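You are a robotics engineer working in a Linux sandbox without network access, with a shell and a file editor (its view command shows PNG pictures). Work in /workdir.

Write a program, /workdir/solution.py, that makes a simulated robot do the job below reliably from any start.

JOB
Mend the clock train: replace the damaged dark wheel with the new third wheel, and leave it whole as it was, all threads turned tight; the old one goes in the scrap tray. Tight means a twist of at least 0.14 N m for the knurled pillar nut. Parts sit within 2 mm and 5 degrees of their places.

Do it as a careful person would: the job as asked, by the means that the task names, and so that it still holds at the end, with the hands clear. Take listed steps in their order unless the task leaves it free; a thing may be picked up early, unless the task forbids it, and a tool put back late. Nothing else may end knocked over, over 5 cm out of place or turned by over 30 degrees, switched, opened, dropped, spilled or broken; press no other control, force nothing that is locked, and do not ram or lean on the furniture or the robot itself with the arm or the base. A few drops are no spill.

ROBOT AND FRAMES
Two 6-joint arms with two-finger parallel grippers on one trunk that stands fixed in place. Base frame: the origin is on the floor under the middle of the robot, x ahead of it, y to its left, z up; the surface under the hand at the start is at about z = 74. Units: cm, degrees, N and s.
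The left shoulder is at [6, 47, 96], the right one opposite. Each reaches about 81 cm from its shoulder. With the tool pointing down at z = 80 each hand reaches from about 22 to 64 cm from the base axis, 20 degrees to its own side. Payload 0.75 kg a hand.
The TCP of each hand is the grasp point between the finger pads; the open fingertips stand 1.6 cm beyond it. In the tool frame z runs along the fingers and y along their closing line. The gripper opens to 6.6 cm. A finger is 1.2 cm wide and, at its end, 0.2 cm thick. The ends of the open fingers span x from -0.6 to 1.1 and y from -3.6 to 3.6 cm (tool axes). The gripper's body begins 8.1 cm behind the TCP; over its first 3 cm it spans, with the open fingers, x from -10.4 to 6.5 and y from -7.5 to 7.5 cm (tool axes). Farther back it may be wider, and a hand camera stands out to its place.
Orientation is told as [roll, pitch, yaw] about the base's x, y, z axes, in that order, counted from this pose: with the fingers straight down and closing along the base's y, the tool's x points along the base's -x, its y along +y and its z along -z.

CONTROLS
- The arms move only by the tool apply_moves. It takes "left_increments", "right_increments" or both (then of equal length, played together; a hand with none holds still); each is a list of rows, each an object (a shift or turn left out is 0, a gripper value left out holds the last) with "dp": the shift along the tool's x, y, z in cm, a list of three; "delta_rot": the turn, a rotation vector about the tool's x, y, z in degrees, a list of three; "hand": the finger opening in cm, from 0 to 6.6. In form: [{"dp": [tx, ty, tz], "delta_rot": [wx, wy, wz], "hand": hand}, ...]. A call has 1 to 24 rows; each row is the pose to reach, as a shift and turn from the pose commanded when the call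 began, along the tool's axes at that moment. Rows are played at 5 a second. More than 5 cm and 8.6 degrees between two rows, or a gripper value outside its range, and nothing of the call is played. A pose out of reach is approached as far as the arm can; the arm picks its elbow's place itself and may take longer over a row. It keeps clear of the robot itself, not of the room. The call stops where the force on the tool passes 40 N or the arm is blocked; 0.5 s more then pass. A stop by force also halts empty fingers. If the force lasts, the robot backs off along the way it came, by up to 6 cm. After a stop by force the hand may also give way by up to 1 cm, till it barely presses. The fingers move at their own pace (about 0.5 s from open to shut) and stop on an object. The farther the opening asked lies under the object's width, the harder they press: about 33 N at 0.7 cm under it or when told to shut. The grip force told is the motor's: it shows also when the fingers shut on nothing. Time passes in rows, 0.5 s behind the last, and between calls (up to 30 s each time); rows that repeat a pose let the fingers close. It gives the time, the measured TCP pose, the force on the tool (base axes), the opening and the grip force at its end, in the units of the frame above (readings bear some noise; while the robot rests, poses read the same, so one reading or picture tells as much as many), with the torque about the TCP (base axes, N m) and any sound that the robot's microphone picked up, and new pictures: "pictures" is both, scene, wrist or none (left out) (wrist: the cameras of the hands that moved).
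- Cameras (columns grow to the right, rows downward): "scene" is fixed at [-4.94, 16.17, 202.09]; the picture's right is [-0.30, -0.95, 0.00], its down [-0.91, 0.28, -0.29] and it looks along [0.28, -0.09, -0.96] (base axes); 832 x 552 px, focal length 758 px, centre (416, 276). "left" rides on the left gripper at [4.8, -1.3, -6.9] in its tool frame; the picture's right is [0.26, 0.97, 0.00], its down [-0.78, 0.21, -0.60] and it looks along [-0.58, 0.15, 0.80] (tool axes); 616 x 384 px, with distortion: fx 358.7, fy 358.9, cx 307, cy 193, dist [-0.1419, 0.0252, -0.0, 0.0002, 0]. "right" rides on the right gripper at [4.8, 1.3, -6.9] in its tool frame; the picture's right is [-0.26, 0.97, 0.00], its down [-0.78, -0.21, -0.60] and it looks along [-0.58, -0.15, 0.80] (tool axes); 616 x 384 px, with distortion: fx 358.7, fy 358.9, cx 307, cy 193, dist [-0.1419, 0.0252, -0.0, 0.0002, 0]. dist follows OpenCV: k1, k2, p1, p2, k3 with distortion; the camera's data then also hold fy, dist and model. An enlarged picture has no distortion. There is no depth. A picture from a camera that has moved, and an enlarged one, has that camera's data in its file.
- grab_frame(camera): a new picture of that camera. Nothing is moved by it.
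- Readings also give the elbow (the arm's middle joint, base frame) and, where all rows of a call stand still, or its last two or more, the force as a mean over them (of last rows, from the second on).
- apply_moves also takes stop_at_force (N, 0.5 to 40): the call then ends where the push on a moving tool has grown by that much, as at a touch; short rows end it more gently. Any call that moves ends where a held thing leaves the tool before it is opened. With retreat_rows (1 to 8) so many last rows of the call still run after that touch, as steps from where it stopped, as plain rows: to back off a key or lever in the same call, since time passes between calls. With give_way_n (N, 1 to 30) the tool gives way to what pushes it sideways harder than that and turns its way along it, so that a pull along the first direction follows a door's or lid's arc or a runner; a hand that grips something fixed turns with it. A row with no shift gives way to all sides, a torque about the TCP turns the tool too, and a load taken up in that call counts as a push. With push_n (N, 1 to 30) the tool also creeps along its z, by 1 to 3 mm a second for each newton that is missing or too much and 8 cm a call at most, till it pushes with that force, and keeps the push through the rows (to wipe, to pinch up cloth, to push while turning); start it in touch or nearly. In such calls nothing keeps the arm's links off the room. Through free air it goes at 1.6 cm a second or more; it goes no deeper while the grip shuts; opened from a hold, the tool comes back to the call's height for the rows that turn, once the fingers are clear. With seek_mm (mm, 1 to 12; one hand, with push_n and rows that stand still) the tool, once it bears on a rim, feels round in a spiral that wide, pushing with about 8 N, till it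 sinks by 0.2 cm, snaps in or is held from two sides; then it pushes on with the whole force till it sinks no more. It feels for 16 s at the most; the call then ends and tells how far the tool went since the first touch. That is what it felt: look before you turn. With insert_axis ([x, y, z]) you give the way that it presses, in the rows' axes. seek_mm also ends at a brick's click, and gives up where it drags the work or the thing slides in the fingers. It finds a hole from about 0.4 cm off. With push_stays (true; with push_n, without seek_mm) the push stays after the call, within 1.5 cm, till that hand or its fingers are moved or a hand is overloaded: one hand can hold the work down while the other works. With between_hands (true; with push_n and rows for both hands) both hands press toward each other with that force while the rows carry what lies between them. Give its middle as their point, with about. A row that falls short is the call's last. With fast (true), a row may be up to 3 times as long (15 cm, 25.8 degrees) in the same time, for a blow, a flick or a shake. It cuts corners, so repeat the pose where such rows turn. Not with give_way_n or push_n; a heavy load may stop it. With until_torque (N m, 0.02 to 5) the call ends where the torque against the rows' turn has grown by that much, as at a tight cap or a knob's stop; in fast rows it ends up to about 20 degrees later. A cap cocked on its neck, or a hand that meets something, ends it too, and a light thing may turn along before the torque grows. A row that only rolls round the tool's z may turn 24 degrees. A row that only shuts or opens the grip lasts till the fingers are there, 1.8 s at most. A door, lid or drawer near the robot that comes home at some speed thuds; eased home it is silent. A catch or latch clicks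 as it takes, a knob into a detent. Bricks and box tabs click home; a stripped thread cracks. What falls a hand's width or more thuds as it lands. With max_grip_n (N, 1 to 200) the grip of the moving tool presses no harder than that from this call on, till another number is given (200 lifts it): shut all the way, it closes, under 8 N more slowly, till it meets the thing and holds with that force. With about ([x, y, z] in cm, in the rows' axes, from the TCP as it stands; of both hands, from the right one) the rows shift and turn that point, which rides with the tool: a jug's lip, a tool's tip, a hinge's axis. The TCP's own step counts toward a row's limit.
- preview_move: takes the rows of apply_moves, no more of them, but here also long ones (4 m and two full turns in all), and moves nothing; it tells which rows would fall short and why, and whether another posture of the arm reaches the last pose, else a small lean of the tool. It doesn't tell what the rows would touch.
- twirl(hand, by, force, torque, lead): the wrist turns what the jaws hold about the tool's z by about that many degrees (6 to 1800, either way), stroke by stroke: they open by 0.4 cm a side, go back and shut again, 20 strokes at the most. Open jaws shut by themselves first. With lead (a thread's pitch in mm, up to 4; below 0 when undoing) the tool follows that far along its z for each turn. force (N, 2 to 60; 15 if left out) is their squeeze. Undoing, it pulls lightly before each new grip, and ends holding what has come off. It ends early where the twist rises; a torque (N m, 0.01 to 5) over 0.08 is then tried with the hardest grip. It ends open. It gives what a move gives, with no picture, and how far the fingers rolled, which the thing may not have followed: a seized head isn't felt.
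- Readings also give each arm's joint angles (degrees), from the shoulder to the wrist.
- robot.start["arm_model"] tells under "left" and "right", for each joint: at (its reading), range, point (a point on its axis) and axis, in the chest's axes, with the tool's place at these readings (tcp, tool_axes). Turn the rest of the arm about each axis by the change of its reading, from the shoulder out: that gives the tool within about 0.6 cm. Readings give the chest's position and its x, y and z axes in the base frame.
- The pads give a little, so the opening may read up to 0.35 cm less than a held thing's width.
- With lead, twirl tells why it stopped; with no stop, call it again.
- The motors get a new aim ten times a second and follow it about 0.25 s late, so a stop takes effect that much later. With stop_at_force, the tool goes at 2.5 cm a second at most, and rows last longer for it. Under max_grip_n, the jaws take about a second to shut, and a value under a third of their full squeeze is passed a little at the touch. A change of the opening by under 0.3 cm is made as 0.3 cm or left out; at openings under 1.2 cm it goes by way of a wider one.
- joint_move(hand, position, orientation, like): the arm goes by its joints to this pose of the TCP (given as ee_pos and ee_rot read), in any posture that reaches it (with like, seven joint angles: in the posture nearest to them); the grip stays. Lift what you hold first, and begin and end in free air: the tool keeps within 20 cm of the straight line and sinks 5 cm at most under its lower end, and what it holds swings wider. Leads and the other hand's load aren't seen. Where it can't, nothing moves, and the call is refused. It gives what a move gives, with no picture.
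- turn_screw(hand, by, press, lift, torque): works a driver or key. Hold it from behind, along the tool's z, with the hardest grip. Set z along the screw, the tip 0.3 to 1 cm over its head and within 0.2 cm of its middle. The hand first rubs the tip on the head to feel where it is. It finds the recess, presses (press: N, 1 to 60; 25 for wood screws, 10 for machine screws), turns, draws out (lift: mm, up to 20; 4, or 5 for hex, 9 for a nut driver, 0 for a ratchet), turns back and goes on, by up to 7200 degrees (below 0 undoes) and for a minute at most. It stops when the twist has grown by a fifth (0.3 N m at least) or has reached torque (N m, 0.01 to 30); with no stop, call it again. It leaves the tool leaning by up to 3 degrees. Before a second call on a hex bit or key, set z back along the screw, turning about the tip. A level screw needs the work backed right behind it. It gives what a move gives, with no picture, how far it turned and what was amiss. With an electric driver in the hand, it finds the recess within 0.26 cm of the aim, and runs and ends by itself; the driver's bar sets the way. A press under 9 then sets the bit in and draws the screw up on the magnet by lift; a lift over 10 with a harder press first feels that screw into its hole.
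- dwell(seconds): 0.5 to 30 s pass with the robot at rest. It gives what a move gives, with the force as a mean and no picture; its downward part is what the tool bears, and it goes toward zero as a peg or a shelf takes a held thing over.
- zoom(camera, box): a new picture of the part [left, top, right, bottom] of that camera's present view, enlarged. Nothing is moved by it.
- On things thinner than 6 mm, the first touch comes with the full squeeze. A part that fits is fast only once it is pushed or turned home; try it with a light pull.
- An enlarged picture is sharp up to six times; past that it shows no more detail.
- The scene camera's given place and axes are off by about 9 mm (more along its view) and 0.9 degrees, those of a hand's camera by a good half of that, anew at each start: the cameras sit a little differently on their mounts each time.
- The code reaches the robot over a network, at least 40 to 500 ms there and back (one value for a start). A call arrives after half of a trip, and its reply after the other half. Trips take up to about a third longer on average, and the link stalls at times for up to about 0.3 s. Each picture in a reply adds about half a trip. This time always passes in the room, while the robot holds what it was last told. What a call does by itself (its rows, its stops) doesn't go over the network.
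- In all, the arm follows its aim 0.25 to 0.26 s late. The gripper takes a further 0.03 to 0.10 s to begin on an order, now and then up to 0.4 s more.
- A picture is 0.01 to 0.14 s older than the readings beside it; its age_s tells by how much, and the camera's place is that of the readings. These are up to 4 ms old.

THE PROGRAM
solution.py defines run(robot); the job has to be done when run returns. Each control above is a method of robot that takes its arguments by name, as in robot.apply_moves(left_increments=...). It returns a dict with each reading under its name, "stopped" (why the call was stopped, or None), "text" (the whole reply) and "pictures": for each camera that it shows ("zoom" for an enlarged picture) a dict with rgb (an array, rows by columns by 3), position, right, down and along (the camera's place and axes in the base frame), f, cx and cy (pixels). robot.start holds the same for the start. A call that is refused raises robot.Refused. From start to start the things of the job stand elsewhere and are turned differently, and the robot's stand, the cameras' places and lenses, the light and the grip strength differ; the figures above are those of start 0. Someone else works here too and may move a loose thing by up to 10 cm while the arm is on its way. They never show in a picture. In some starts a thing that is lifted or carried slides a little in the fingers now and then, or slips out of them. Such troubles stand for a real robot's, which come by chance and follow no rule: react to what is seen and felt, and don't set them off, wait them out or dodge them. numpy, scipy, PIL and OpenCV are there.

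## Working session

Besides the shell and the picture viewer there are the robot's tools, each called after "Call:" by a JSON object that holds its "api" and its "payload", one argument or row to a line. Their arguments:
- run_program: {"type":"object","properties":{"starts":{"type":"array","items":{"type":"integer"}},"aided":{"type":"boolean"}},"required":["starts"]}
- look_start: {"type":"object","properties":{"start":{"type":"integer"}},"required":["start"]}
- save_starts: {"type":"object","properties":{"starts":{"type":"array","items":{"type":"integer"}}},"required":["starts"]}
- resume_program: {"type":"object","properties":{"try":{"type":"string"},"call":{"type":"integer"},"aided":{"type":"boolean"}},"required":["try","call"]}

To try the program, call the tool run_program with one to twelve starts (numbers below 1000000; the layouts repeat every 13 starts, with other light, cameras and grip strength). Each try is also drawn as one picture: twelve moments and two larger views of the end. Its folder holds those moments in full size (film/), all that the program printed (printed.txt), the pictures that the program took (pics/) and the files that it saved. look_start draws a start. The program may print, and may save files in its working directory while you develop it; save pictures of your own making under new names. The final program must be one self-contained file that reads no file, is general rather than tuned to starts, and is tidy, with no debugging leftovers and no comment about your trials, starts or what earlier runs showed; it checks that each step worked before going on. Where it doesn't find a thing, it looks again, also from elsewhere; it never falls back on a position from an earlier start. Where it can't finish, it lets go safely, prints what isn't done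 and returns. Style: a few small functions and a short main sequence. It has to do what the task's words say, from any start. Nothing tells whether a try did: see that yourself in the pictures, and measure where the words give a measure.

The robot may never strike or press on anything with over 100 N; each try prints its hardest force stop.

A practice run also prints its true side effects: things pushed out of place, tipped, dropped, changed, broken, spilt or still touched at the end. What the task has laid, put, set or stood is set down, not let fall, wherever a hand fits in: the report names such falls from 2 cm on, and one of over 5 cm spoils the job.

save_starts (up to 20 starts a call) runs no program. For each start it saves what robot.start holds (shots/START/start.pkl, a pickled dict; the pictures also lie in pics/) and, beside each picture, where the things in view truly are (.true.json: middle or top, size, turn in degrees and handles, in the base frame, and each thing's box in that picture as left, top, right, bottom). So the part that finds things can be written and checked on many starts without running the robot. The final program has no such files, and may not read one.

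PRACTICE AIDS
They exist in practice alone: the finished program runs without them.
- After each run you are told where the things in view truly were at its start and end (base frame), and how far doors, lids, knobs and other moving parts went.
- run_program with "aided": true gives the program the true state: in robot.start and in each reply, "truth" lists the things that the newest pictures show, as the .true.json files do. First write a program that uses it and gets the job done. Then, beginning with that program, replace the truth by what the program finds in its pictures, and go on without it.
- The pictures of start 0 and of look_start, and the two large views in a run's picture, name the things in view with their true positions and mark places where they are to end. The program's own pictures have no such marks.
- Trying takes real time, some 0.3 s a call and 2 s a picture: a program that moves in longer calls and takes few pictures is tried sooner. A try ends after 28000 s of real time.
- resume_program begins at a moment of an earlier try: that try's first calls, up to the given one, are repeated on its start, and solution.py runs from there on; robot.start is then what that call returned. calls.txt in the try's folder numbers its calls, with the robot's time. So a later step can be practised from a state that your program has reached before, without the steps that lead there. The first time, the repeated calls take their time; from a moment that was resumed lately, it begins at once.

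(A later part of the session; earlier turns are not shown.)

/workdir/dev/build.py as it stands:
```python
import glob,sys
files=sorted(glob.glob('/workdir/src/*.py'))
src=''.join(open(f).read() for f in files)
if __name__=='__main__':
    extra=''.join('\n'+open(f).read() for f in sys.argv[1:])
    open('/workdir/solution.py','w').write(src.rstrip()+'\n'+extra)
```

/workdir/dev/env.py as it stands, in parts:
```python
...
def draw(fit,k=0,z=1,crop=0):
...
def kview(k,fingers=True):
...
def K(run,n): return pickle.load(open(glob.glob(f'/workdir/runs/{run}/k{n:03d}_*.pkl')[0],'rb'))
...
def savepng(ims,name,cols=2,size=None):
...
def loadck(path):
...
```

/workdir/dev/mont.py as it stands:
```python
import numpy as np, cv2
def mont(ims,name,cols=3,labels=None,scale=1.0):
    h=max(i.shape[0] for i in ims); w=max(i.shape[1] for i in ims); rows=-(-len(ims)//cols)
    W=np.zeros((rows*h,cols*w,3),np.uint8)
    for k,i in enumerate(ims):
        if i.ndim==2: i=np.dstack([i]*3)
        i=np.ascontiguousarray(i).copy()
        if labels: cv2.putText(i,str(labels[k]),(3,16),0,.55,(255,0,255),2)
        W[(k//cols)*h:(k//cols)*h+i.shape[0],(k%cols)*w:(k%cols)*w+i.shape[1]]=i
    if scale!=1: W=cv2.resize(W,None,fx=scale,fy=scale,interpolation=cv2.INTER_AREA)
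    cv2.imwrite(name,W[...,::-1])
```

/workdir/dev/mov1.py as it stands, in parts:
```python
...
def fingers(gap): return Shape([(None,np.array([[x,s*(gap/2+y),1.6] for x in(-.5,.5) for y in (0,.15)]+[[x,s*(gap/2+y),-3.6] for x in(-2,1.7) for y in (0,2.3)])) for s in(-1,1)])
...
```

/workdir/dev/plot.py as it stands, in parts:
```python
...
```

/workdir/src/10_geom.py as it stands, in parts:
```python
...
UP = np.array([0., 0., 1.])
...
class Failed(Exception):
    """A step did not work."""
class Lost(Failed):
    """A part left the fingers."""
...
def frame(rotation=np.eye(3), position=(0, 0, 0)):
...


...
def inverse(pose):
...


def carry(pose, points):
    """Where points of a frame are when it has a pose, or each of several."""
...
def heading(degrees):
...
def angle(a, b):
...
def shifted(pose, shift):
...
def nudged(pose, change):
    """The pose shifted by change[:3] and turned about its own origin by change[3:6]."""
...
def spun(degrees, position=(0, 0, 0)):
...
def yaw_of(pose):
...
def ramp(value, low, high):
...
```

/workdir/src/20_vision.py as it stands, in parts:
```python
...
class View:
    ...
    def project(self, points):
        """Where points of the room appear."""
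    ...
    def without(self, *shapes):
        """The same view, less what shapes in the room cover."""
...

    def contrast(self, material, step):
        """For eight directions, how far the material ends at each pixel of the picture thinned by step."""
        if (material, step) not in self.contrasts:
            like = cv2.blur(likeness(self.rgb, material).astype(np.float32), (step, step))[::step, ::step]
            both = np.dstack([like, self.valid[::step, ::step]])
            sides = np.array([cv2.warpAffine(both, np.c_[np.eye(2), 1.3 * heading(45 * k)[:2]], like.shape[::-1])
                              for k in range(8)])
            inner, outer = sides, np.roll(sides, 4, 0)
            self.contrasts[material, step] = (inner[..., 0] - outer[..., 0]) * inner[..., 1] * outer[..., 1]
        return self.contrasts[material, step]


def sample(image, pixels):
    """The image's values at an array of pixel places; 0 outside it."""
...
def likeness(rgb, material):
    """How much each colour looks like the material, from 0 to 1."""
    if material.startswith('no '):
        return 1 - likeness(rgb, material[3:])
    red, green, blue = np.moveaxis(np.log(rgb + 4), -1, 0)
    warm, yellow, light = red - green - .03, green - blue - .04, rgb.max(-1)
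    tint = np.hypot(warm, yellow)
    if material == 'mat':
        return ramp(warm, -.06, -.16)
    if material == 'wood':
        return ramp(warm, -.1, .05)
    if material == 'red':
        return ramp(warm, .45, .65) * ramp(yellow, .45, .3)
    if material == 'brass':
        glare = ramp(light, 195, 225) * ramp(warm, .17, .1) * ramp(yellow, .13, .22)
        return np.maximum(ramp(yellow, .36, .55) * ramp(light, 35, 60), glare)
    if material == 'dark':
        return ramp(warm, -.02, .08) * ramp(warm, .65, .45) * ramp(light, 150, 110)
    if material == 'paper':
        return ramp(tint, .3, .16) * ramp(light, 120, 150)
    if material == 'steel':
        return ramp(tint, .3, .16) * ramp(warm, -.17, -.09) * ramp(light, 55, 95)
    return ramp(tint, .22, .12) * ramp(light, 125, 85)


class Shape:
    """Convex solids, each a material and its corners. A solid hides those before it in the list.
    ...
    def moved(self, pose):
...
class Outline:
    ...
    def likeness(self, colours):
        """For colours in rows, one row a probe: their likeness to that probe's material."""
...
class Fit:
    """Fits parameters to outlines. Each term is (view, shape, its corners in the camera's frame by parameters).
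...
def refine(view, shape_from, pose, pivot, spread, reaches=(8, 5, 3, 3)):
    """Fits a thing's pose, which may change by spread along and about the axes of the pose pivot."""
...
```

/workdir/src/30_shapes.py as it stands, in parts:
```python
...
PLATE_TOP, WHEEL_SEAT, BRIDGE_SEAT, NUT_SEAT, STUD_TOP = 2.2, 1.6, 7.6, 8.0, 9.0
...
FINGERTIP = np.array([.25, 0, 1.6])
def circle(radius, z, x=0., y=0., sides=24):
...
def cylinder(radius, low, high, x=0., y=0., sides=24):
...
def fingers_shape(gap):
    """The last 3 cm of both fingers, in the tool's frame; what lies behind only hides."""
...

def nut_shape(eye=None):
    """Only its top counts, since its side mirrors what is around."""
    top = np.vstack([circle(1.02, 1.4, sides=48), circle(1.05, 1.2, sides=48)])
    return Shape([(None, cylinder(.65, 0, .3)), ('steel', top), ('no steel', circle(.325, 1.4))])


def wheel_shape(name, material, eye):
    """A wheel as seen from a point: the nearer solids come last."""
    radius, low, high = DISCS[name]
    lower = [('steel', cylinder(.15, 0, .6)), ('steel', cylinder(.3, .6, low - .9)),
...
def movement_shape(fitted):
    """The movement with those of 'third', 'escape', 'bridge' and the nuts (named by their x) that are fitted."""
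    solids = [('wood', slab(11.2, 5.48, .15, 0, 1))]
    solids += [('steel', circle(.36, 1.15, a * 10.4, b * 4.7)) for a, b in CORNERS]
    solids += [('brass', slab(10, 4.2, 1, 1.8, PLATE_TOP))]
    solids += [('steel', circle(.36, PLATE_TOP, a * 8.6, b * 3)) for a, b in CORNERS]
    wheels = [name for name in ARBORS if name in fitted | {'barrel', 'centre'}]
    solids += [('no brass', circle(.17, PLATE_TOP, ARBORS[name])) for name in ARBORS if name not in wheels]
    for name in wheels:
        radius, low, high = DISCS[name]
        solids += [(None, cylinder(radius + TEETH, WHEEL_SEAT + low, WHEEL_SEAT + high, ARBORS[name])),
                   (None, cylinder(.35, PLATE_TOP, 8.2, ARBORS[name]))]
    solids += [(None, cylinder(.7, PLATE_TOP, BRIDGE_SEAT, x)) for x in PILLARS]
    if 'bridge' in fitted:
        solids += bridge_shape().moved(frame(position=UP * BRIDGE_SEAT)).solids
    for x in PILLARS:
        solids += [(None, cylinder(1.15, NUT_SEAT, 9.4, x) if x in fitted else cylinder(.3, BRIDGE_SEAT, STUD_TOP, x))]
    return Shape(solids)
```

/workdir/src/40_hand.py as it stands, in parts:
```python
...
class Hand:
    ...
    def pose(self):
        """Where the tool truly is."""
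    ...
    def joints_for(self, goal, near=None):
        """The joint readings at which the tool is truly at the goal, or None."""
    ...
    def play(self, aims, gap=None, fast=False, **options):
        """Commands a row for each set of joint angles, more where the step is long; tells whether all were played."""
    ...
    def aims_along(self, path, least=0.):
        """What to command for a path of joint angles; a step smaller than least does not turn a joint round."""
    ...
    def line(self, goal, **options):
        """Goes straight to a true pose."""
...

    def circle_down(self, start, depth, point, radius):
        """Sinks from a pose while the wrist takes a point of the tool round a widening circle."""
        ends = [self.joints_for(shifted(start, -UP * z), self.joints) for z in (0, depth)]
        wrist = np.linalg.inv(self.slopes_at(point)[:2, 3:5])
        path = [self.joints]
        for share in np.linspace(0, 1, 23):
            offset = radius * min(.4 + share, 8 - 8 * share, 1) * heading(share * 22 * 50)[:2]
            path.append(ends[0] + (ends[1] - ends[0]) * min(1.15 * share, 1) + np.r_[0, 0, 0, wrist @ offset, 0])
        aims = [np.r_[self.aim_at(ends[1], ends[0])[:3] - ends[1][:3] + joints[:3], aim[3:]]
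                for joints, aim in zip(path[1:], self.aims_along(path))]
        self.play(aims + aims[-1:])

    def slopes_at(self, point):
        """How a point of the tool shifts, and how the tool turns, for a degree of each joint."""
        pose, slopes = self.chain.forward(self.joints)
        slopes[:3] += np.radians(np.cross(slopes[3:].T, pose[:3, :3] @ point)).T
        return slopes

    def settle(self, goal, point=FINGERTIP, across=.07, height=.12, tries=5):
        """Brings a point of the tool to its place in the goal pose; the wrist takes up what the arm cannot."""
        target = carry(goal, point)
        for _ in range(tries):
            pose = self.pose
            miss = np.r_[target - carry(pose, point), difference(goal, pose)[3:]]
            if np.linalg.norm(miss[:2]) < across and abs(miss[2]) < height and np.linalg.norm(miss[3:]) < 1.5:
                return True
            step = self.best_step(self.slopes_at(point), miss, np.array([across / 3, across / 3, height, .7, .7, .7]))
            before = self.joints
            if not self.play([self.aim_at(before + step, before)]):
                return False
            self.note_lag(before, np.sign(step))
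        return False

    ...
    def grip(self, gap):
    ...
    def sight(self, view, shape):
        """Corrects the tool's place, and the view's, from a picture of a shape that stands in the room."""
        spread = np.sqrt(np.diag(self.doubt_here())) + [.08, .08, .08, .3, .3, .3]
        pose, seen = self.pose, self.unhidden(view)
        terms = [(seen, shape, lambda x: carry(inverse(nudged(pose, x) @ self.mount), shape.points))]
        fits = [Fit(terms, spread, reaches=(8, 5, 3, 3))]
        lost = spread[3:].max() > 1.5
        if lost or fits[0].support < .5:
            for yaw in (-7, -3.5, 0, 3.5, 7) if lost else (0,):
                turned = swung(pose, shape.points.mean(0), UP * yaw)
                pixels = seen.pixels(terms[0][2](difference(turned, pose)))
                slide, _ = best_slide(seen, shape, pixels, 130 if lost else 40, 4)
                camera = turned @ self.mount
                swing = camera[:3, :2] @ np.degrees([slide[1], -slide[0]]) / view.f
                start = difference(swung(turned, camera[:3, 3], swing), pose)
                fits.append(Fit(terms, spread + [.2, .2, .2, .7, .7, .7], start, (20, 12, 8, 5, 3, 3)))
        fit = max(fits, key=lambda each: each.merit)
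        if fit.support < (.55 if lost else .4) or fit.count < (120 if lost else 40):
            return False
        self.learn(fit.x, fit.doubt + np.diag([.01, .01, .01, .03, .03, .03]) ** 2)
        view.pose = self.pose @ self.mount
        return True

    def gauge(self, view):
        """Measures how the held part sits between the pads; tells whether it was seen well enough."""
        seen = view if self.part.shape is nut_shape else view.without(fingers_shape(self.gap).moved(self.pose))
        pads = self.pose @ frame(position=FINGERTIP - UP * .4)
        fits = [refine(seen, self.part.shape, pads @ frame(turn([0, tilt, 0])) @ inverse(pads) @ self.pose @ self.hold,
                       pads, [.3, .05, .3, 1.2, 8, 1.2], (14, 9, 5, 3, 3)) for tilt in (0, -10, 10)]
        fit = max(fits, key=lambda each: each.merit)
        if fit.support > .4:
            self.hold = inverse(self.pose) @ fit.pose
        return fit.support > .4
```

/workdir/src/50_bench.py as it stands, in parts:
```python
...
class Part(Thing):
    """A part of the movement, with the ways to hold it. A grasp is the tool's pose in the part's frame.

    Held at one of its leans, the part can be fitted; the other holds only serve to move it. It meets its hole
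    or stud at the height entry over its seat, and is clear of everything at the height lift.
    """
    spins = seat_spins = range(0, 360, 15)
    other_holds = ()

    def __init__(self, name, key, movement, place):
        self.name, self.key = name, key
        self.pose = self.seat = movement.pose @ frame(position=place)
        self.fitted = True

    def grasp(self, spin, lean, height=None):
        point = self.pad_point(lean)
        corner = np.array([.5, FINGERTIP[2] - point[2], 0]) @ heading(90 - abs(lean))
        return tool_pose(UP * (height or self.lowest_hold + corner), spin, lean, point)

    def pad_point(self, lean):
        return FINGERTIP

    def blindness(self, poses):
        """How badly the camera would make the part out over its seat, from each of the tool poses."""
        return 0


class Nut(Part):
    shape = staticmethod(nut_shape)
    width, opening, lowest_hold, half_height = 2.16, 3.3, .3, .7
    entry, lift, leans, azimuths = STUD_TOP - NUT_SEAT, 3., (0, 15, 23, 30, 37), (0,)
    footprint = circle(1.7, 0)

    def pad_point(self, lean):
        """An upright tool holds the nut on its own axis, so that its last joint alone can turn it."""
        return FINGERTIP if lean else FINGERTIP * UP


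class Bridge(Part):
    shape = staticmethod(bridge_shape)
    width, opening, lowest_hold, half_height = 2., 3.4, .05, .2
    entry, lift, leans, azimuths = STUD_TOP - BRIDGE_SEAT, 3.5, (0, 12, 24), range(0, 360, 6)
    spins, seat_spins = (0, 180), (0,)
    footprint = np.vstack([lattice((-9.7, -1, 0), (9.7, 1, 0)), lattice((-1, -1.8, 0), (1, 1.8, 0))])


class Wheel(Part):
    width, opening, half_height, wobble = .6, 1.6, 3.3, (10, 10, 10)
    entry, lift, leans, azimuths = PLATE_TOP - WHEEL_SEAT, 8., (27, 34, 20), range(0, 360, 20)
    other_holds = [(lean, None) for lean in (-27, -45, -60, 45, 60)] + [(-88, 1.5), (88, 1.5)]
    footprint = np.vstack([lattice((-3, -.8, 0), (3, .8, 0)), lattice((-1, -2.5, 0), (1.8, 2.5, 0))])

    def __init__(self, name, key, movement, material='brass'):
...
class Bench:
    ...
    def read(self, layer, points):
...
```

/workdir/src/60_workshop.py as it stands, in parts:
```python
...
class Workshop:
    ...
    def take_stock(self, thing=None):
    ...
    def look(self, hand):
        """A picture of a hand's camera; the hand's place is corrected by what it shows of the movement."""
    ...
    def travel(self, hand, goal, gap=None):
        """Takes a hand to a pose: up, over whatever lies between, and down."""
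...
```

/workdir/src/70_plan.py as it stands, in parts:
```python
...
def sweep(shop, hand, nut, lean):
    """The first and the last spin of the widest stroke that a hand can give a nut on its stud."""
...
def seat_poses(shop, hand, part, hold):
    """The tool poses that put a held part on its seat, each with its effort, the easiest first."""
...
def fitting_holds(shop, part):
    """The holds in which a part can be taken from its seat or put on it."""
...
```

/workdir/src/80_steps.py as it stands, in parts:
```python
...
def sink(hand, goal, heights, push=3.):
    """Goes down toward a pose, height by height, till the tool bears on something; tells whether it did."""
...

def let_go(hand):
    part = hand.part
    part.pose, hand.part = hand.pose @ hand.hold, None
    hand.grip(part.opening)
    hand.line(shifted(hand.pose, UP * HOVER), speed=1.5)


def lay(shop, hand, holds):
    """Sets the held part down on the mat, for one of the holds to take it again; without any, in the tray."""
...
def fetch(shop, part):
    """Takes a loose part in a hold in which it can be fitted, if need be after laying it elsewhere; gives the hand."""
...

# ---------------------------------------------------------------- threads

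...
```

View /tmp/a.png

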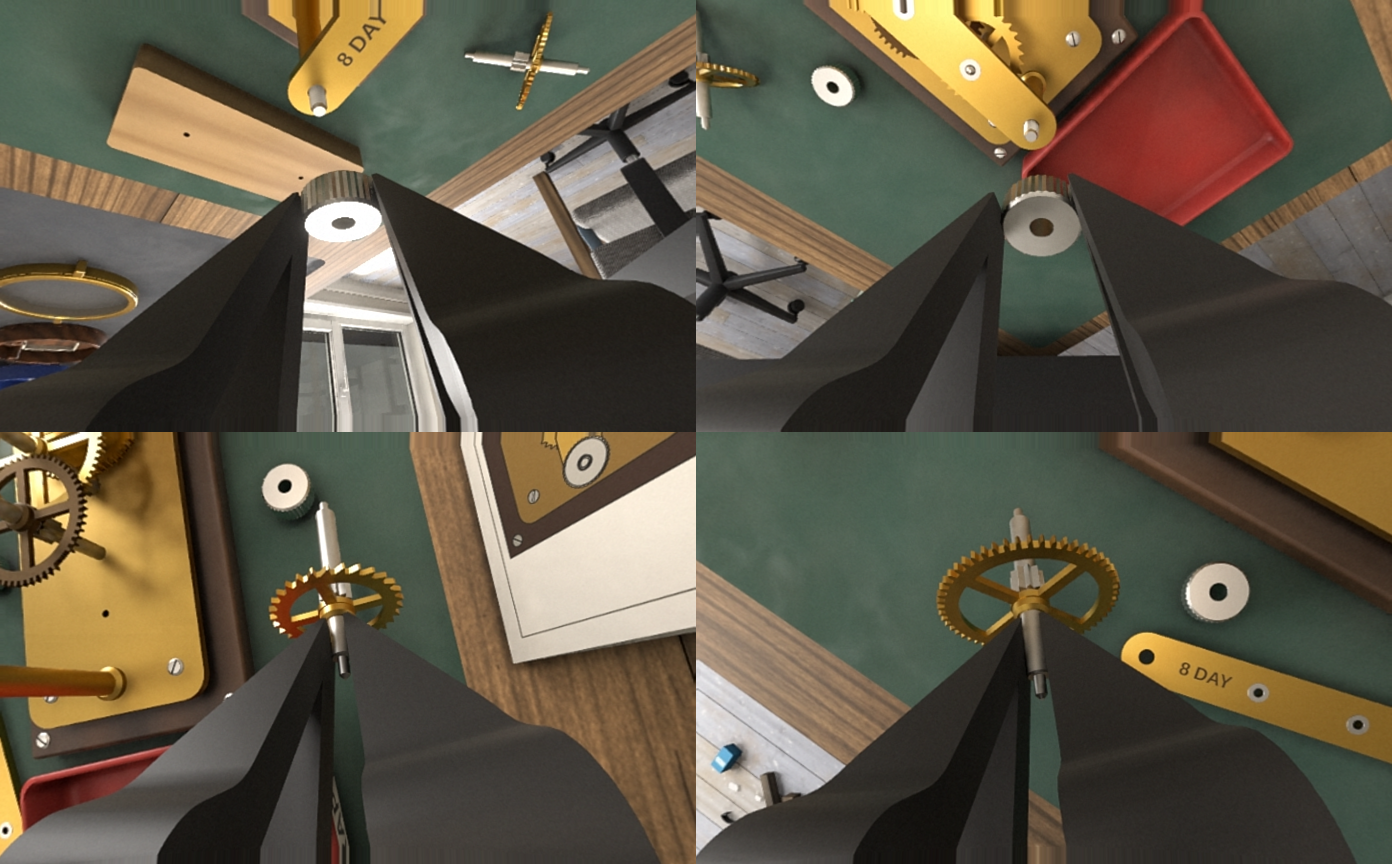

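```bash
cd /workdir && python3 - <<'E'
p='src/30_shapes.py'; s=open(p).read()
s=s.replace('''        solids += [(None, cylinder(1.15, NUT_SEAT, 9.4, x) if x in fitted else cylinder(.3, BRIDGE_SEAT, STUD_TOP, x))]
''','''        stud = np.vstack([cylinder(.3, NUT_SEAT, STUD_TOP - .07, x), circle(.25, STUD_TOP, x)])
        solids += [(None, cylinder(1.15, NUT_SEAT, 9.4, x)) if x in fitted else ('steel', stud)]
''')
open(p,'w').write(s)
E
cat > /tmp/a.py <<'E'
exec(open('/workdir/dev/env.py').read())
w=loadck('016_start7/out0'); M=w.movement.pose
ims=[]
for n,fitted in ((7,{'third','escape','bridge',8.7}),(10,{'third','escape','bridge'})):
    k=K('016_start7',n); v=kview(k); sh=movement_shape(fitted).moved(M); pose=k['pose']; mount=k['mount']
    v=v.without(nut_shape().moved(pose@k['hold']))
    terms=[(v,sh,lambda x: carry(inverse(nudged(pose,x)@mount),sh.points))]
    f=Fit(terms,[.3,.3,.3,.8,.8,.8],reaches=(8,5,3,3)); print(f.x,f.support,f.count,np.sqrt(np.diag(f.doubt)))
    im=draw(f,z=3); c=v.project(carry(M,[-8.7 if n==7 else 8.7,0,8.5]))*3; ims.append(cv2.getRectSubPix(im,(600,500),tuple(c.tolist())))
    v=kview(k,False); pads=pose@frame(position=FINGERTIP-UP*.4)
    f=refine(v,nut_shape,pose@k['hold'],pads,[.3,.05,.3,1.2,8,1.2],(14,9,5,3,3)); print(f.x,f.support,f.count)
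    im=draw(f,z=4); c=v.project(carry(pose@k['hold'],[0,0,1]))*4; ims.append(cv2.getRectSubPix(im,(600,500),tuple(c.tolist())))
savepng(ims,'a')
E
python3 /tmp/a.py
```

```text
[-0.09 -0.   -0.05 -0.2   0.19  0.24] 0.7903225806451613 49.0 [0.07 0.14 0.14 0.55 0.52 0.52]
[-0.14  0.01  0.04 -0.02 -0.69 -0.  ] 0.1964036182454197 12.962638804197699
[ 0.02  0.02 -0.   -0.11  0.09  0.09] 0.7616507592892962 285.61903473348605 [0.03 0.03 0.04 0.14 0.16 0.15]
[-0.21  0.04  0.37  0.09  0.54 -0.12] 0.8627231159899382 63.84151058325543
```

View /tmp/a.png

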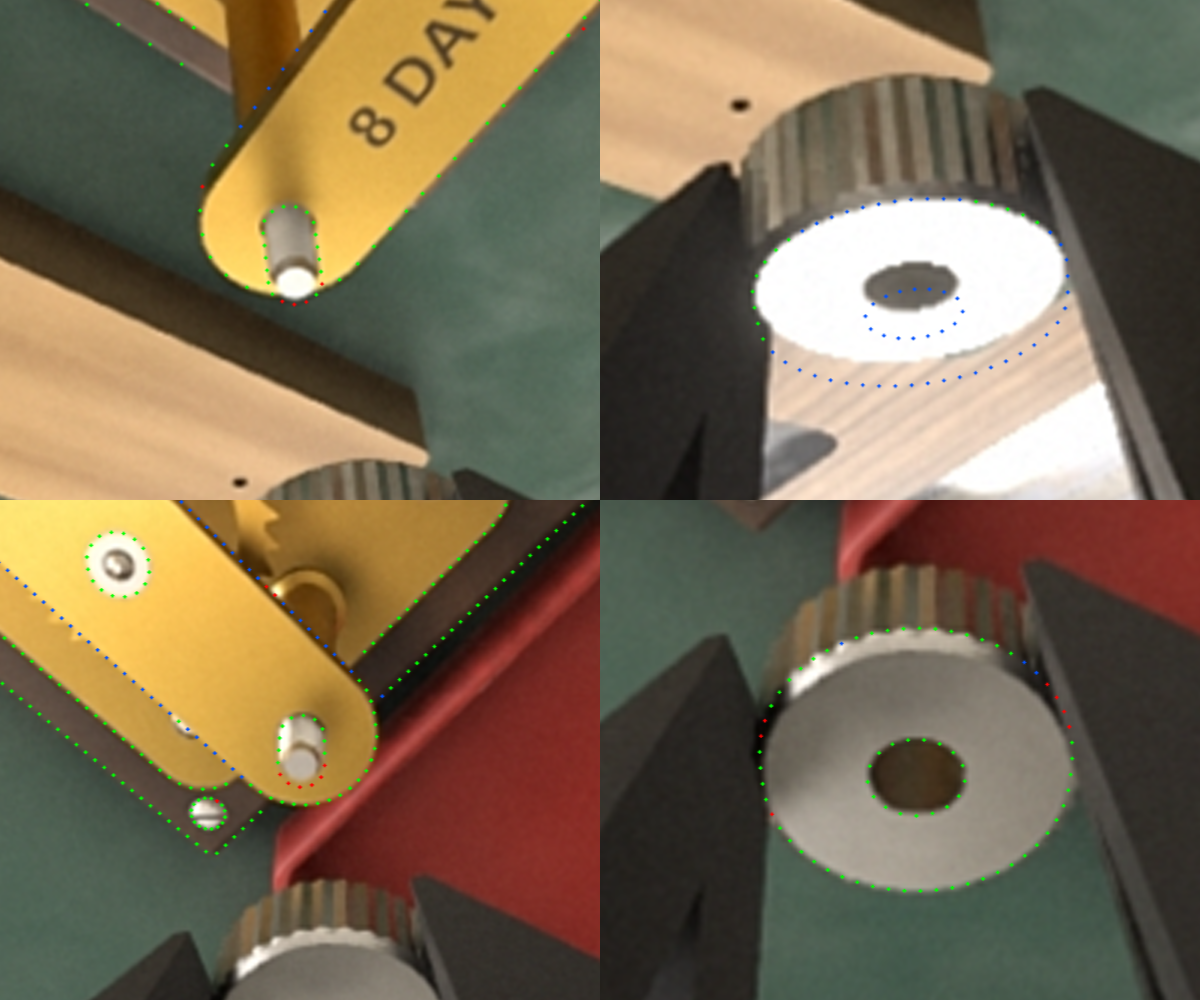

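```bash
cd /workdir && python3 - <<'E'
p='src/20_vision.py'; s=open(p).read()
s=s.replace('''    """How much each colour looks like the material, from 0 to 1."""
    if material.startswith('no '):
        return 1 - likeness(rgb, material[3:])
''','''    """How much each colour looks like the material, from 0 to 1. A material may also be a colour's three numbers."""
    if material.startswith('no '):
        return 1 - likeness(rgb, material[3:])
    if material[0].isdigit():
        return ramp(np.linalg.norm(np.log((rgb + 20) / (np.array(material.split(), float) + 20)), axis=-1), .5, .12)
''')
s=s.replace('''    def contrast(self, material, step):''','''    def colour(self, points):
        """The usual colour at some points in the room, as a material."""
        return ' '.join(f'{value:.0f}' for value in np.median(sample(self.rgb, self.project(points)), 0))

    def contrast(self, material, step):''')
open(p,'w').write(s)
E
cat > /tmp/a.py <<'E'
exec(open('/workdir/dev/env.py').read())
w=loadck('016_start7/out0'); M=w.movement.pose
ims=[]
for run,n,x in (('016_start7',9,8.7),('017_start7',1,8.7),('017_start7',2,-8.7),('016_start7',6,-8.7)):
    k=K(run,n); v=kview(k); P=M@frame(position=(x,0,8)); col=v.colour(carry(P,circle(.68,1.4)))
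    def sh(q): return Shape([(col,circle(.97+q[2],1.4,q[0],q[1],48)),('no '+col,circle(.325+q[3],1.4,q[0],q[1]))])
    f=Fit([(v,sh(np.zeros(4)),lambda q: carry(inverse(v.pose)@P,sh(q).points))],[.3,.3,.1,.1],reaches=(10,6,3,3)); print(col,f.x.round(3).tolist(),f.support,f.count,np.linalg.norm(v.pose[:3,3]-P[:3,3]))
    im=draw(f,z=4); c=v.project(carry(P,[0,0,1]))*4; ims.append(cv2.getRectSubPix(im,(400,400),tuple(c.tolist())))
for n in (7,8,10,11):
    k=K('016_start7',n); v=kview(k,False); P=k['pose']@k['hold']; col=v.colour(carry(P,circle(.68,1.4)))
    S=lambda eye: Shape([(col,circle(.97,1.4,sides=48)),('no '+col,circle(.325,1.4))])
    pads=k['pose']@frame(position=FINGERTIP-UP*.4)
    f=refine(v,S,P,pads,[.3,.05,.3,1.2,8,1.2],(14,9,5,3,3)); print(col,f.x,f.support,f.count,np.sqrt(np.diag(f.doubt)),(inverse(k['pose'])@f.pose)[:3,3], angle(f.pose[:3,2],UP))
    im=draw(f,z=4); c=v.project(carry(P,[0,0,1]))*4; ims.append(cv2.getRectSubPix(im,(400,400),tuple(c.tolist())))
savepng(ims,'a',4)
E
python3 /tmp/a.py
```

```text
184 169 151 [0.132, -0.041, 0.13, -0.022] 0.8833740167901858 57.419311091362076 13.332096973783402
204 188 170 [0.109, -0.061, 0.134, -0.024] 0.9285087137472038 59.42455767982104 13.742902030120925
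169 156 138 [0.152, -0.063, 0.15, -0.013] 0.7370570789142011 46.434595971594675 13.118434719494989
169 156 139 [0.175, 0.091, 0.156, -0.032] 0.7788793272909698 49.848276946622065 13.199270298492953
254 254 254 [ 0.13  0.04 -0.02  0.2  -2.18 -0.16] 0.8709677419354839 54.0 [0.09 0.03 0.12 0.92 1.02 1.15] [0.55 0.03 2.05] 1.7085627800924048
170 159 142 [ 0.09  0.03  0.05  0.12 -1.96 -0.11] 0.8331820107212202 51.657284664715654 [0.09 0.03 0.12 0.94 1.04 1.15] [0.51 0.03 2.11] 2.0669515149299627
143 136 123 [-0.04  0.08  0.12  0.59 -0.75 -0.22] 0.8031250003469654 56.21875002428758 [0.09 0.02 0.1  1.   1.6  1.19] [-0.05  0.08  2.02] 0.7635715658315714
150 139 123 [ 0.14  0.03 -0.17  0.31 -3.41 -0.16] 0.7303914179605454 52.58818209315927 [0.08 0.03 0.11 1.04 2.16 1.18] [-0.09  0.07  2.04] 3.3952599491805584
```

View /tmp/a.png

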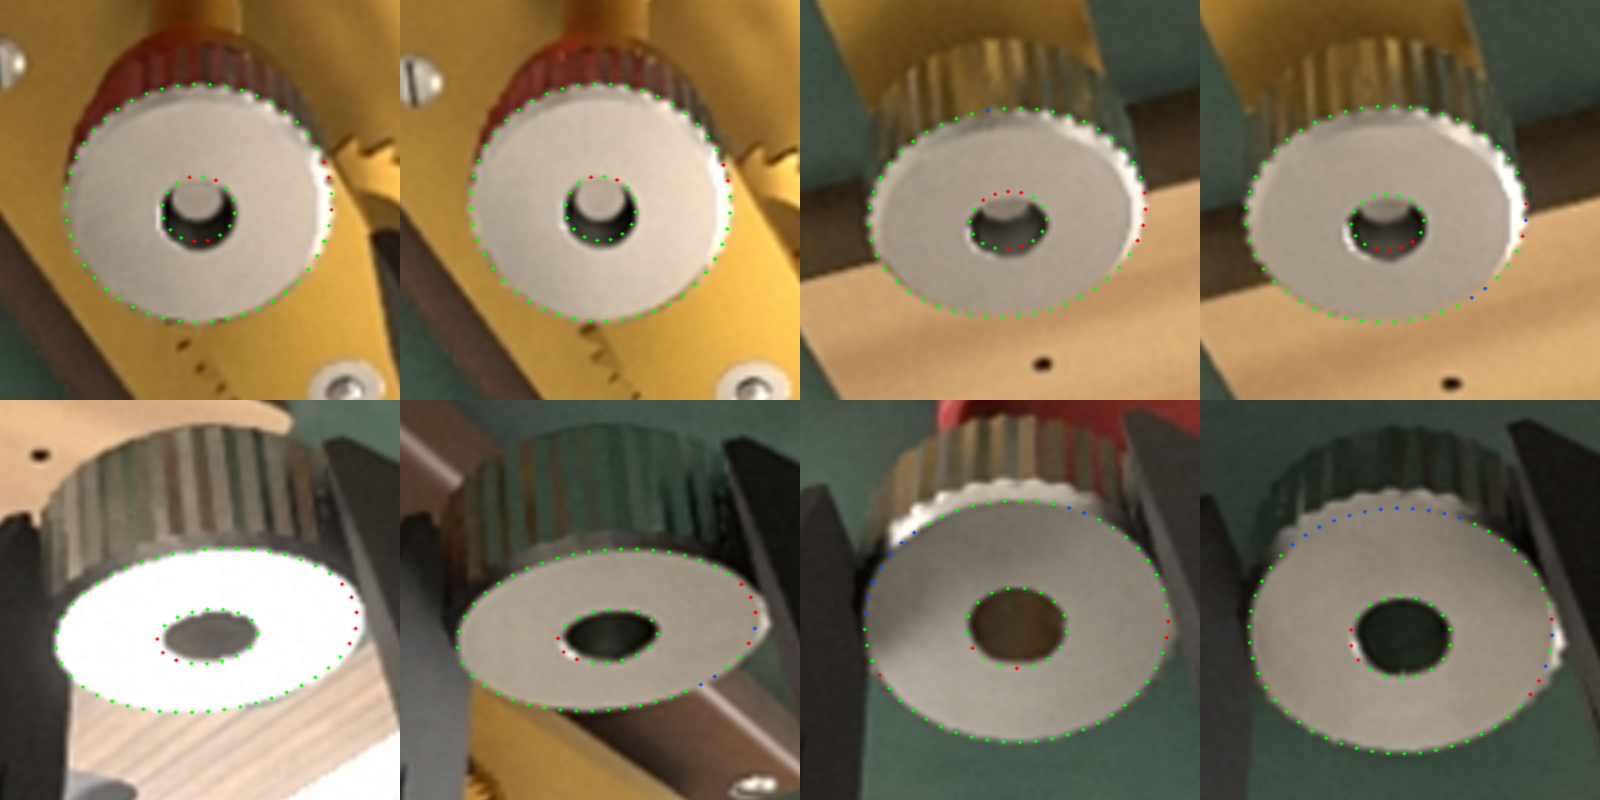

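```bash
cd /workdir && python3 - <<'E'
p='src/30_shapes.py'; s=open(p).read()
s=s.replace('''def nut_shape(eye=None):
    """Only its top counts, since its side mirrors what is around."""
    top = np.vstack([circle(1.02, 1.4, sides=48), circle(1.05, 1.2, sides=48)])
    return Shape([(None, cylinder(.65, 0, .3)), ('steel', top), ('no steel', circle(.325, 1.4))])
''','''def nut_shape(eye=None):
    """Only its top counts, since its side mirrors what is around."""
    top = np.vstack([circle(1.02, 1.4, sides=48), circle(1.05, 1.2, sides=48)])
    return Shape([(None, cylinder(.65, 0, .3)), ('steel', top), ('no steel', circle(.325, 1.4))])


def nut_face(colour):
    return Shape([(colour, circle(.97, 1.4, sides=48)), ('no ' + colour, circle(.32, 1.4))])
''')
s=s.replace("np.vstack([cylinder(.3, NUT_SEAT, STUD_TOP - .07, x), circle(.25, STUD_TOP, x)])","np.vstack([cylinder(.3, NUT_SEAT, STUD_TOP - .15, x), circle(.22, STUD_TOP - .04, x)])")
open(p,'w').write(s)

p='src/40_hand.py'; s=open(p).read()
i=s.index('    def circle_down'); j=s.index('    def slopes_at')
s=s[:i]+s[j:]
s=s.replace("def settle(self, goal, point=FINGERTIP, across=.07, height=.12, tries=5):","def settle(self, goal, point=FINGERTIP, across=.07, height=.12, twist=1.5, tries=5):")
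s=s.replace("np.linalg.norm(miss[3:]) < 1.5:","np.linalg.norm(miss[3:]) < twist:")
s=s.replace("np.array([across / 3, across / 3, height, .7, .7, .7])","np.r_[across / 3, across / 3, height, [twist / 2] * 3]")
s=s.replace('''        seen = view if self.part.shape is nut_shape else view.without(fingers_shape(self.gap).moved(self.pose))
        pads = self.pose @ frame(position=FINGERTIP - UP * .4)
        fits = [refine(seen, self.part.shape, pads''','''        seen, shape = self.part.looks(view, self.pose @ self.hold, fingers_shape(self.gap).moved(self.pose))
        pads = self.pose @ frame(position=FINGERTIP - UP * .4)
        fits = [refine(seen, shape, pads''')
s=s.replace("fit.count < (120 if lost else 40)","fit.count < (120 if lost else 20)")
open(p,'w').write(s)

p='src/50_bench.py'; s=open(p).read()
s=s.replace('''    or stud at the height entry over its seat, and is clear of everything at the height lift.
    """
    spins = seat_spins = range(0, 360, 15)
    other_holds = ()
''','''    or stud at the height entry over its seat, drops in to the height landing, and is clear of all at the height lift.
    """
    spins = seat_spins = range(0, 360, 15)
    other_holds, landing, twist, sidestep = (), 0, 1.5, 0
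''')
s=s.replace('''        """How badly the camera would make the part out over its seat, from each of the tool poses."""
        return 0
''','''        """How badly the camera would make the part out over its seat, from each of the tool poses."""
        return 0

    def looks(self, view, pose, fingers):
        """The view and the shape by which the part is best measured between the fingers."""
        return view.without(fingers), self.shape
''')
s=s.replace('''    entry, lift, leans, azimuths = STUD_TOP - NUT_SEAT, 3., (0, 15, 23, 30, 37), (0,)
''','''    entry, landing, lift, leans, azimuths = STUD_TOP - NUT_SEAT, .65, 3., (0, 15, 23, 30, 37), (0,)
''')
s=s.replace('''        return FINGERTIP if lean else FINGERTIP * UP
''','''        return FINGERTIP if lean else FINGERTIP * UP

    def looks(self, view, pose, fingers):
        return view, lambda eye: nut_face(view.colour(carry(pose, circle(.68, 1.4))))
''')
s=s.replace("    spins, seat_spins = (0, 180), (0,)\n","    spins, seat_spins, twist = (0, 180), (0,), .5\n")
s=s.replace("    width, opening, half_height, wobble = .6, 1.6, 3.3, (10, 10, 10)\n","    width, opening, half_height, wobble, sidestep = .6, 1.6, 3.3, (10, 10, 10), .2\n")
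open(p,'w').write(s)

p='src/80_steps.py'; s=open(p).read()
i=s.index('# ---------------------------------------------------------------- threads')
s=s[:i]+'''# ---------------------------------------------------------------- fitting

PECKS = [(0, 0), (0, 0), (.12, 0), (-.12, 0), (0, .12), (0, -.12), (.22, .1), (-.22, -.1), (.22, -.1), (-.22, .1)]


def peck(shop, hand, seat):
    """Sinks the held part toward a seat, after a last look; gives how high over the seat it comes to bear."""
    part = hand.part
    hand.line(shifted(seat, UP * (part.entry + .6)) @ inverse(hand.hold), speed=1.5)
    hand.gauge(shop.look(hand))
    goal = seat @ inverse(hand.hold)
    hand.settle(shifted(goal, UP * (part.entry + .4)), hand.hold[:3, 3], across=.05, height=.2, twist=part.twist)
    sink(hand, goal, np.arange(part.entry + .2, part.landing - .25, -.22), 4)
    return (hand.pose @ hand.hold - seat)[2, 3]


def insert(shop, hand):
    """Lowers the held part till it is in its hole or on its studs, and keeps hold of it; tells whether it went in.

    The camera tells little of how far off the part is. The first touch beside the hole makes up for that.
    """
    part = hand.part
    goal = next(seat_poses(shop, hand, part, hand.hold), (None, None))[1]
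    if goal is None:
        return False
    seat, ways = goal @ hand.hold, np.array([heading(yaw_of(goal) + quarter) for quarter in (0, 90)])
    aside = part.sidestep * shop.movement.pose[:3, 0]
    shop.travel(hand, shifted(goal, aside + UP * part.lift))
    hand.gauge(shop.look(hand))
    hand.line(shifted(seat, aside + UP * (part.entry + 1.2)) @ inverse(hand.hold), speed=1.5)
    for count, offset in enumerate([(0, .3)] * isinstance(part, Nut) + PECKS):
        rise = peck(shop, hand, shifted(seat, offset @ ways))
        if offset in PECKS and rise < part.landing + min(.3, (part.entry - part.landing) / 2):
            return True
        if count == 0 and abs(rise - part.entry) < .35:
            sight_line = hand.pose[:3, :3] @ (hand.hold - hand.mount)[:3, 3]
            seat = shifted(seat, sight_line * (rise - part.entry) / sight_line[2])
        hand.line(shifted(hand.pose, UP * (part.entry + .5 - rise)), speed=.5, free=False)
    hand.line(shifted(hand.pose, UP * (part.lift - part.entry)), speed=1.5)
    return False


def fit(shop, part):
    """Fetches a loose part and puts it in its place; a nut is turned tight."""
    for _ in range(3):
        hand = fetch(shop, part)
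        if insert(shop, hand) and (not isinstance(part, Nut) or screw_on(shop, hand, part)):
            let_go(hand, part)
            part.pose, part.fitted = part.seat, True
            return
        lay(shop, hand, fitting_holds(shop, part))
    raise Failed(f'the {part.name} does not go into its place')


# ---------------------------------------------------------------- threads

class Wrench:
    """A hand that turns a nut on its stud, stroke by stroke. rise is how high the nut stands over its seat."""
    PITCH, EASY_GRIP = .1, 1.7

    def __init__(self, shop, hand, nut, rise):
        self.hand, self.nut, self.rise, self.turns = hand, nut, rise, 0
        self.lean = min(nut.leans, key=lambda lean: abs(lean - angle(hand.pose[:3, 2], -UP)))
        shop.take_stock(nut)
        self.ends = sweep(shop, hand, nut, self.lean)
        hand.part = None

    @property
    def spin(self):
        return self.ends[0] + (yaw_of(inverse(self.nut.seat) @ self.hand.pose) - self.ends[0] + 15) % 360 - 15

    def pose(self, spin, rise):
        return shifted(self.nut.seat @ self.nut.grasp(spin, self.lean), UP * rise)

    def height(self):
        """How far the pads stand over where they hold a seated nut."""
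        return carry(self.hand.pose - self.pose(0, 0), self.nut.pad_point(self.lean))[2]

    def swing(self, spin, gap, first_rise, last_rise, **options):
        """Sets the fingers to a gap and swings to a spin, from one height to another; tells whether it got there."""
        hand, count = self.hand, int(abs(spin - self.spin) / (17 if self.lean else 23)) + 2
        path = [hand.joints]
        for station in np.linspace((self.spin, first_rise), (spin, last_rise), count)[1:]:
            path.append(hand.joints_for(self.pose(*station), path[-1]))
            if path[-1] is None:
                raise Failed(f'the {self.nut.name} is out of reach')
        aims = hand.aims_along(path, .12)
        return hand.play([hand.aim] + aims + aims[-1:], gap, fast=True, **options)

    def go_back(self, spin):
        self.swing(spin, self.nut.opening, self.rise, self.rise)

    def stroke(self, spin, gap=0, press=0., **options):
        """Grips the nut and turns it to a spin, following its thread; tells whether it got there."""
        start, rise = self.spin, self.rise - press
        done = self.swing(spin, gap, rise, rise + (spin - start) / 360 * self.PITCH, **options)
        if abs(self.hand.gap - self.nut.width) > .4:
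            raise Lost(f'the {self.nut.name} is not between the fingers')
        self.turns += abs(self.spin - start) / 360
        self.rise = np.clip(self.rise + (self.spin - start) / 360 * self.PITCH, 0, self.nut.landing)
        return done

    def comes_off(self):
        """Pulls at the gripped nut. If that lifts it off its stud, it is in the hand from then on."""
        hand, start, height = self.hand, self.hand.pose, self.height()
        for pull, least in ((.7, .4), (1.6, 1.1)):
            hand.line(shifted(start, UP * pull), speed=.7, free=False)
            if self.height() - height < least:
                return False
        hand.part, hand.hold = self.nut, inverse(start) @ shifted(self.nut.seat @ spun(self.spin), UP * self.nut.landing)
        return True

    def tighten(self):
        """Turns on in small steps with the full grip; tells whether the twist came up well past what is asked."""
        self.go_back(min(self.spin + 40, self.ends[1]))
        twists = []
        for spin in self.spin - np.arange(4, 37, 4):
            self.stroke(spin)
            twists.append(self.hand.torque[2])
            if twists[-1] > .3:
                break
        return max(twists) > .25


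def unscrew(shop, hand, nut):
    """Undoes the gripped nut till a pull lifts it off its stud, and keeps hold of it."""
    wrench = Wrench(shop, hand, nut, 0)
    while wrench.turns < 12:
        wrench.stroke(wrench.ends[1])
        if wrench.turns > 5.9 and wrench.comes_off():
            return
        wrench.go_back(wrench.ends[0])
    raise Failed(f'the {nut.name} does not come off')


def screw_on(shop, hand, nut):
    """Turns the nut, which rests on its stud, down and tight. If its thread does not take, it stays in the hand."""
    wrench, caught = Wrench(shop, hand, nut, nut.landing), False
    while wrench.turns < 11:
        wrench.go_back(wrench.ends[1])
        free = wrench.stroke(wrench.ends[0], wrench.EASY_GRIP, press=.15 * (not caught), until_torque=.1)
        if not caught and wrench.turns > 1.5:
            if wrench.comes_off():
                return False
            caught = True
        if wrench.turns > (7.5 if free else 4.5) and wrench.tighten():
            return True
    raise Failed(f'the {nut.name} does not turn tight')
'''
s=s.replace('''def let_go(hand):
    part = hand.part
    part.pose, hand.part = hand.pose @ hand.hold, None
    hand.grip(part.opening)''','''def let_go(hand, part):
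    part.pose, hand.part = hand.pose @ hand.hold, None
    hand.grip(part.opening)''').replace("    let_go(hand)\n","    let_go(hand, part)\n")
open(p,'w').write(s)
E
cat dev/mock.py; grep -n "undo" runs/016_start7/printed.txt | head -20 | cut -c1-120
```

```text
exec(open('/workdir/dev/env.py').read())
def load(s):
    w,new=loadck(('014' if s==2 else '015')+f'_start{s}/found'); m=w.movement
    w.bench=Bench(kv(K(('014' if s==2 else '015')+f'_start{s}',6 if s==9 else 5)),m.pose)
    pose=new.pose; new=Wheel('new','third',m); new.fitted=False; new.pose=new.grounded(pose,new.middle(pose)+UP*100)
    w.tray.pose=spun(bearing(w.tray.pose[:3,0]),(*w.tray.pose[:2,3],74))
    nuts=[Nut('nut%d'%i,x,m,(x,0,NUT_SEAT)) for i,x in enumerate(PILLARS)]
    w.parts=[*nuts,Bridge('bridge','bridge',m,(0,0,BRIDGE_SEAT)),Wheel('escape','escape',m),Wheel('dark','third',m,'dark'),new]
    return w
def desc(h,T): return f"{h.side[0]} y{wrap(yaw_of(T)-bearing(T[:3,3]-h.chain.shoulder)):.0f} l{np.degrees(np.arctan2(T[:3,2]@heading(yaw_of(T)),-T[2,2])):.0f} r{np.degrees(np.arcsin(T[2,1])):.0f} sl{h.chain.slack(T):.0f}"
def show(w):
    w.take_stock(); b=w.bench
    im=np.dstack([b.known*20,(b.room>0)*120+b.known*20,(b.leaflets>0)*120+b.known*20]).clip(0,255)[60:300,100:460][::-1,::-1]
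    return im
if __name__=='__main__':
  ims=[]
  for s in [int(a) for a in sys.argv[1:]] or range(13):
    w=load(s); t=time.time(); out=[]
    for p in w.parts[:5]:
        holds=fitting_holds(w,p); keep=None if p.name=='dark' else holds
        r=first_move(w,p,holds,keep)
        if r is None: out.append(p.name+' FAIL'); continue
        h,g=r; P=resting_pose(w,h,p,g,keep)
        sw=''
        if isinstance(p,Nut): a,b=sweep(w,h,p,holds[0][2]); sw=f' sweep{b-a:.0f}'
        out.append(f"{p.name}: {desc(h,p.pose@g)}{sw} -> {desc(h,P@g)[2:]}"); p.pose,p.fitted=P,False
    p=w.parts[5]; holds=fitting_holds(w,p)
    for k in range(3):
        w.take_stock(p); r=next(grasps(w,p,p.pose,holds,p.spins),None); r=r and (r[0][1],r[1])
        if r: out.append(f"new: {desc(r[0],p.pose@r[1])} seat {desc(r[0],next(seat_poses(w,r[0],p,inverse(r[1])))[1])}"); break
        anyh=[(0,h,l,z) for h in w.hands for l,z in [(l,None) for l in p.leans]+p.other_holds]
        r=first_move(w,p,anyh,holds)
        if r is None: out.append('new FAIL'); break
        h,g=r; P=resting_pose(w,h,p,g,holds)
        out.append(f"stage: {desc(h,p.pose@g)} own{angle(g[:3,2],-UP):.0f} -> {desc(h,P@g)[2:]}"); p.pose=P
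    ims.append(show(w)); print(s,round(time.time()-t),' | '.join(out if len(sys.argv)>1 else [o for o in out if o.startswith(('new','stage','esc')) or 'FAIL' in o]))
  savepng(ims,'a',4)
11:   undo 0.15 -0.04 -0.06 [-5.7 -3.4 -4.4] [ 0.09 -0.24 -0.09] 2.05 41.3
12:   undo 0.48 0.31 0.15 [-6.2 -5.2 -0.4] [-0.01 -0.23 -0.05] 2.05 47.7
13:   undo 0.81 0.27 0.11 [-6.3 -4.4  0. ] [ 0.08 -0.07 -0.08] 2.05 54.3
14:   undo 1.15 0.36 0.21 [-6.7 -5.6 -0.2] [ 0.09 -0.1  -0.04] 2.05 60.8
15:   undo 1.48 0.39 0.15 [-6.3 -4.1 -0.2] [-0.13 -0.03 -0.07] 2.05 67.2
16:   undo 1.81 0.35 0.13 [-6.2 -2.9 -2.5] [ 0.09 -0.08 -0.08] 2.05 73.6
17:   undo 2.15 0.46 0.16 [ 0.9 -0.1  5.1] [-0.2   0.04 -0.06] 2.05 79.8
18:   undo 2.48 0.54 0.21 [-6.9 -4.1 -0.1] [ 0.04 -0.24 -0.04] 2.05 86.0
19:   undo 2.81 0.58 0.24 [-6.6 -4.3 -0.2] [ 0.02 -0.24 -0.04] 2.05 92.4
20:   undo 3.15 0.61 0.25 [-4.3 -4.  -0.8] [-0.06  0.   -0.09] 2.05 98.8
21:   undo 3.48 0.54 0.13 [-6.4 -3.8 -2. ] [ 0.06 -0.2  -0.08] 2.05 105.2
22:   undo 3.81 0.59 0.13 [-5.5 -2.8 -1.6] [-0.06 -0.06 -0.07] 2.05 111.7
23:   undo 4.15 0.75 0.31 [-8.  -6.3  0.1] [-0.04 -0.1  -0.05] 2.05 118.1
24:   undo 4.48 0.81 0.3 [-7.  -4.8  0.2] [ 0.04 -0.22 -0.08] 2.05 124.5
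25:   undo 4.81 0.6 0.09 [-7.3 -4.9 -0.1] [ 0.08 -0.19 -0.04] 2.05 130.9
26:   undo 5.15 0.8 0.24 [ -3.6  -1.9 -13.3] [ 0.12 -0.13 -0.14] 2.05 137.2
27:   undo 5.48 0.85 0.26 [ -2.4  -0.3 -14.1] [ 0.14 -0.15 -0.04] 2.05 143.6
28:   undo 5.81 0.86 0.25 [ -4.    0.1 -14.7] [ 0.14 -0.21 -0.11] 2.05 150.0
29:   undo 6.15 0.85 1.29 [-4.3 -2.  -1.7] [-0.03 -0.04 -0.04] 2.02 156.2
40:   undo 0.46 0.09 0.07 [-2.3 -0.6  3.5] [-0.1  -0.04 -0.06] 2.05 187.8
```

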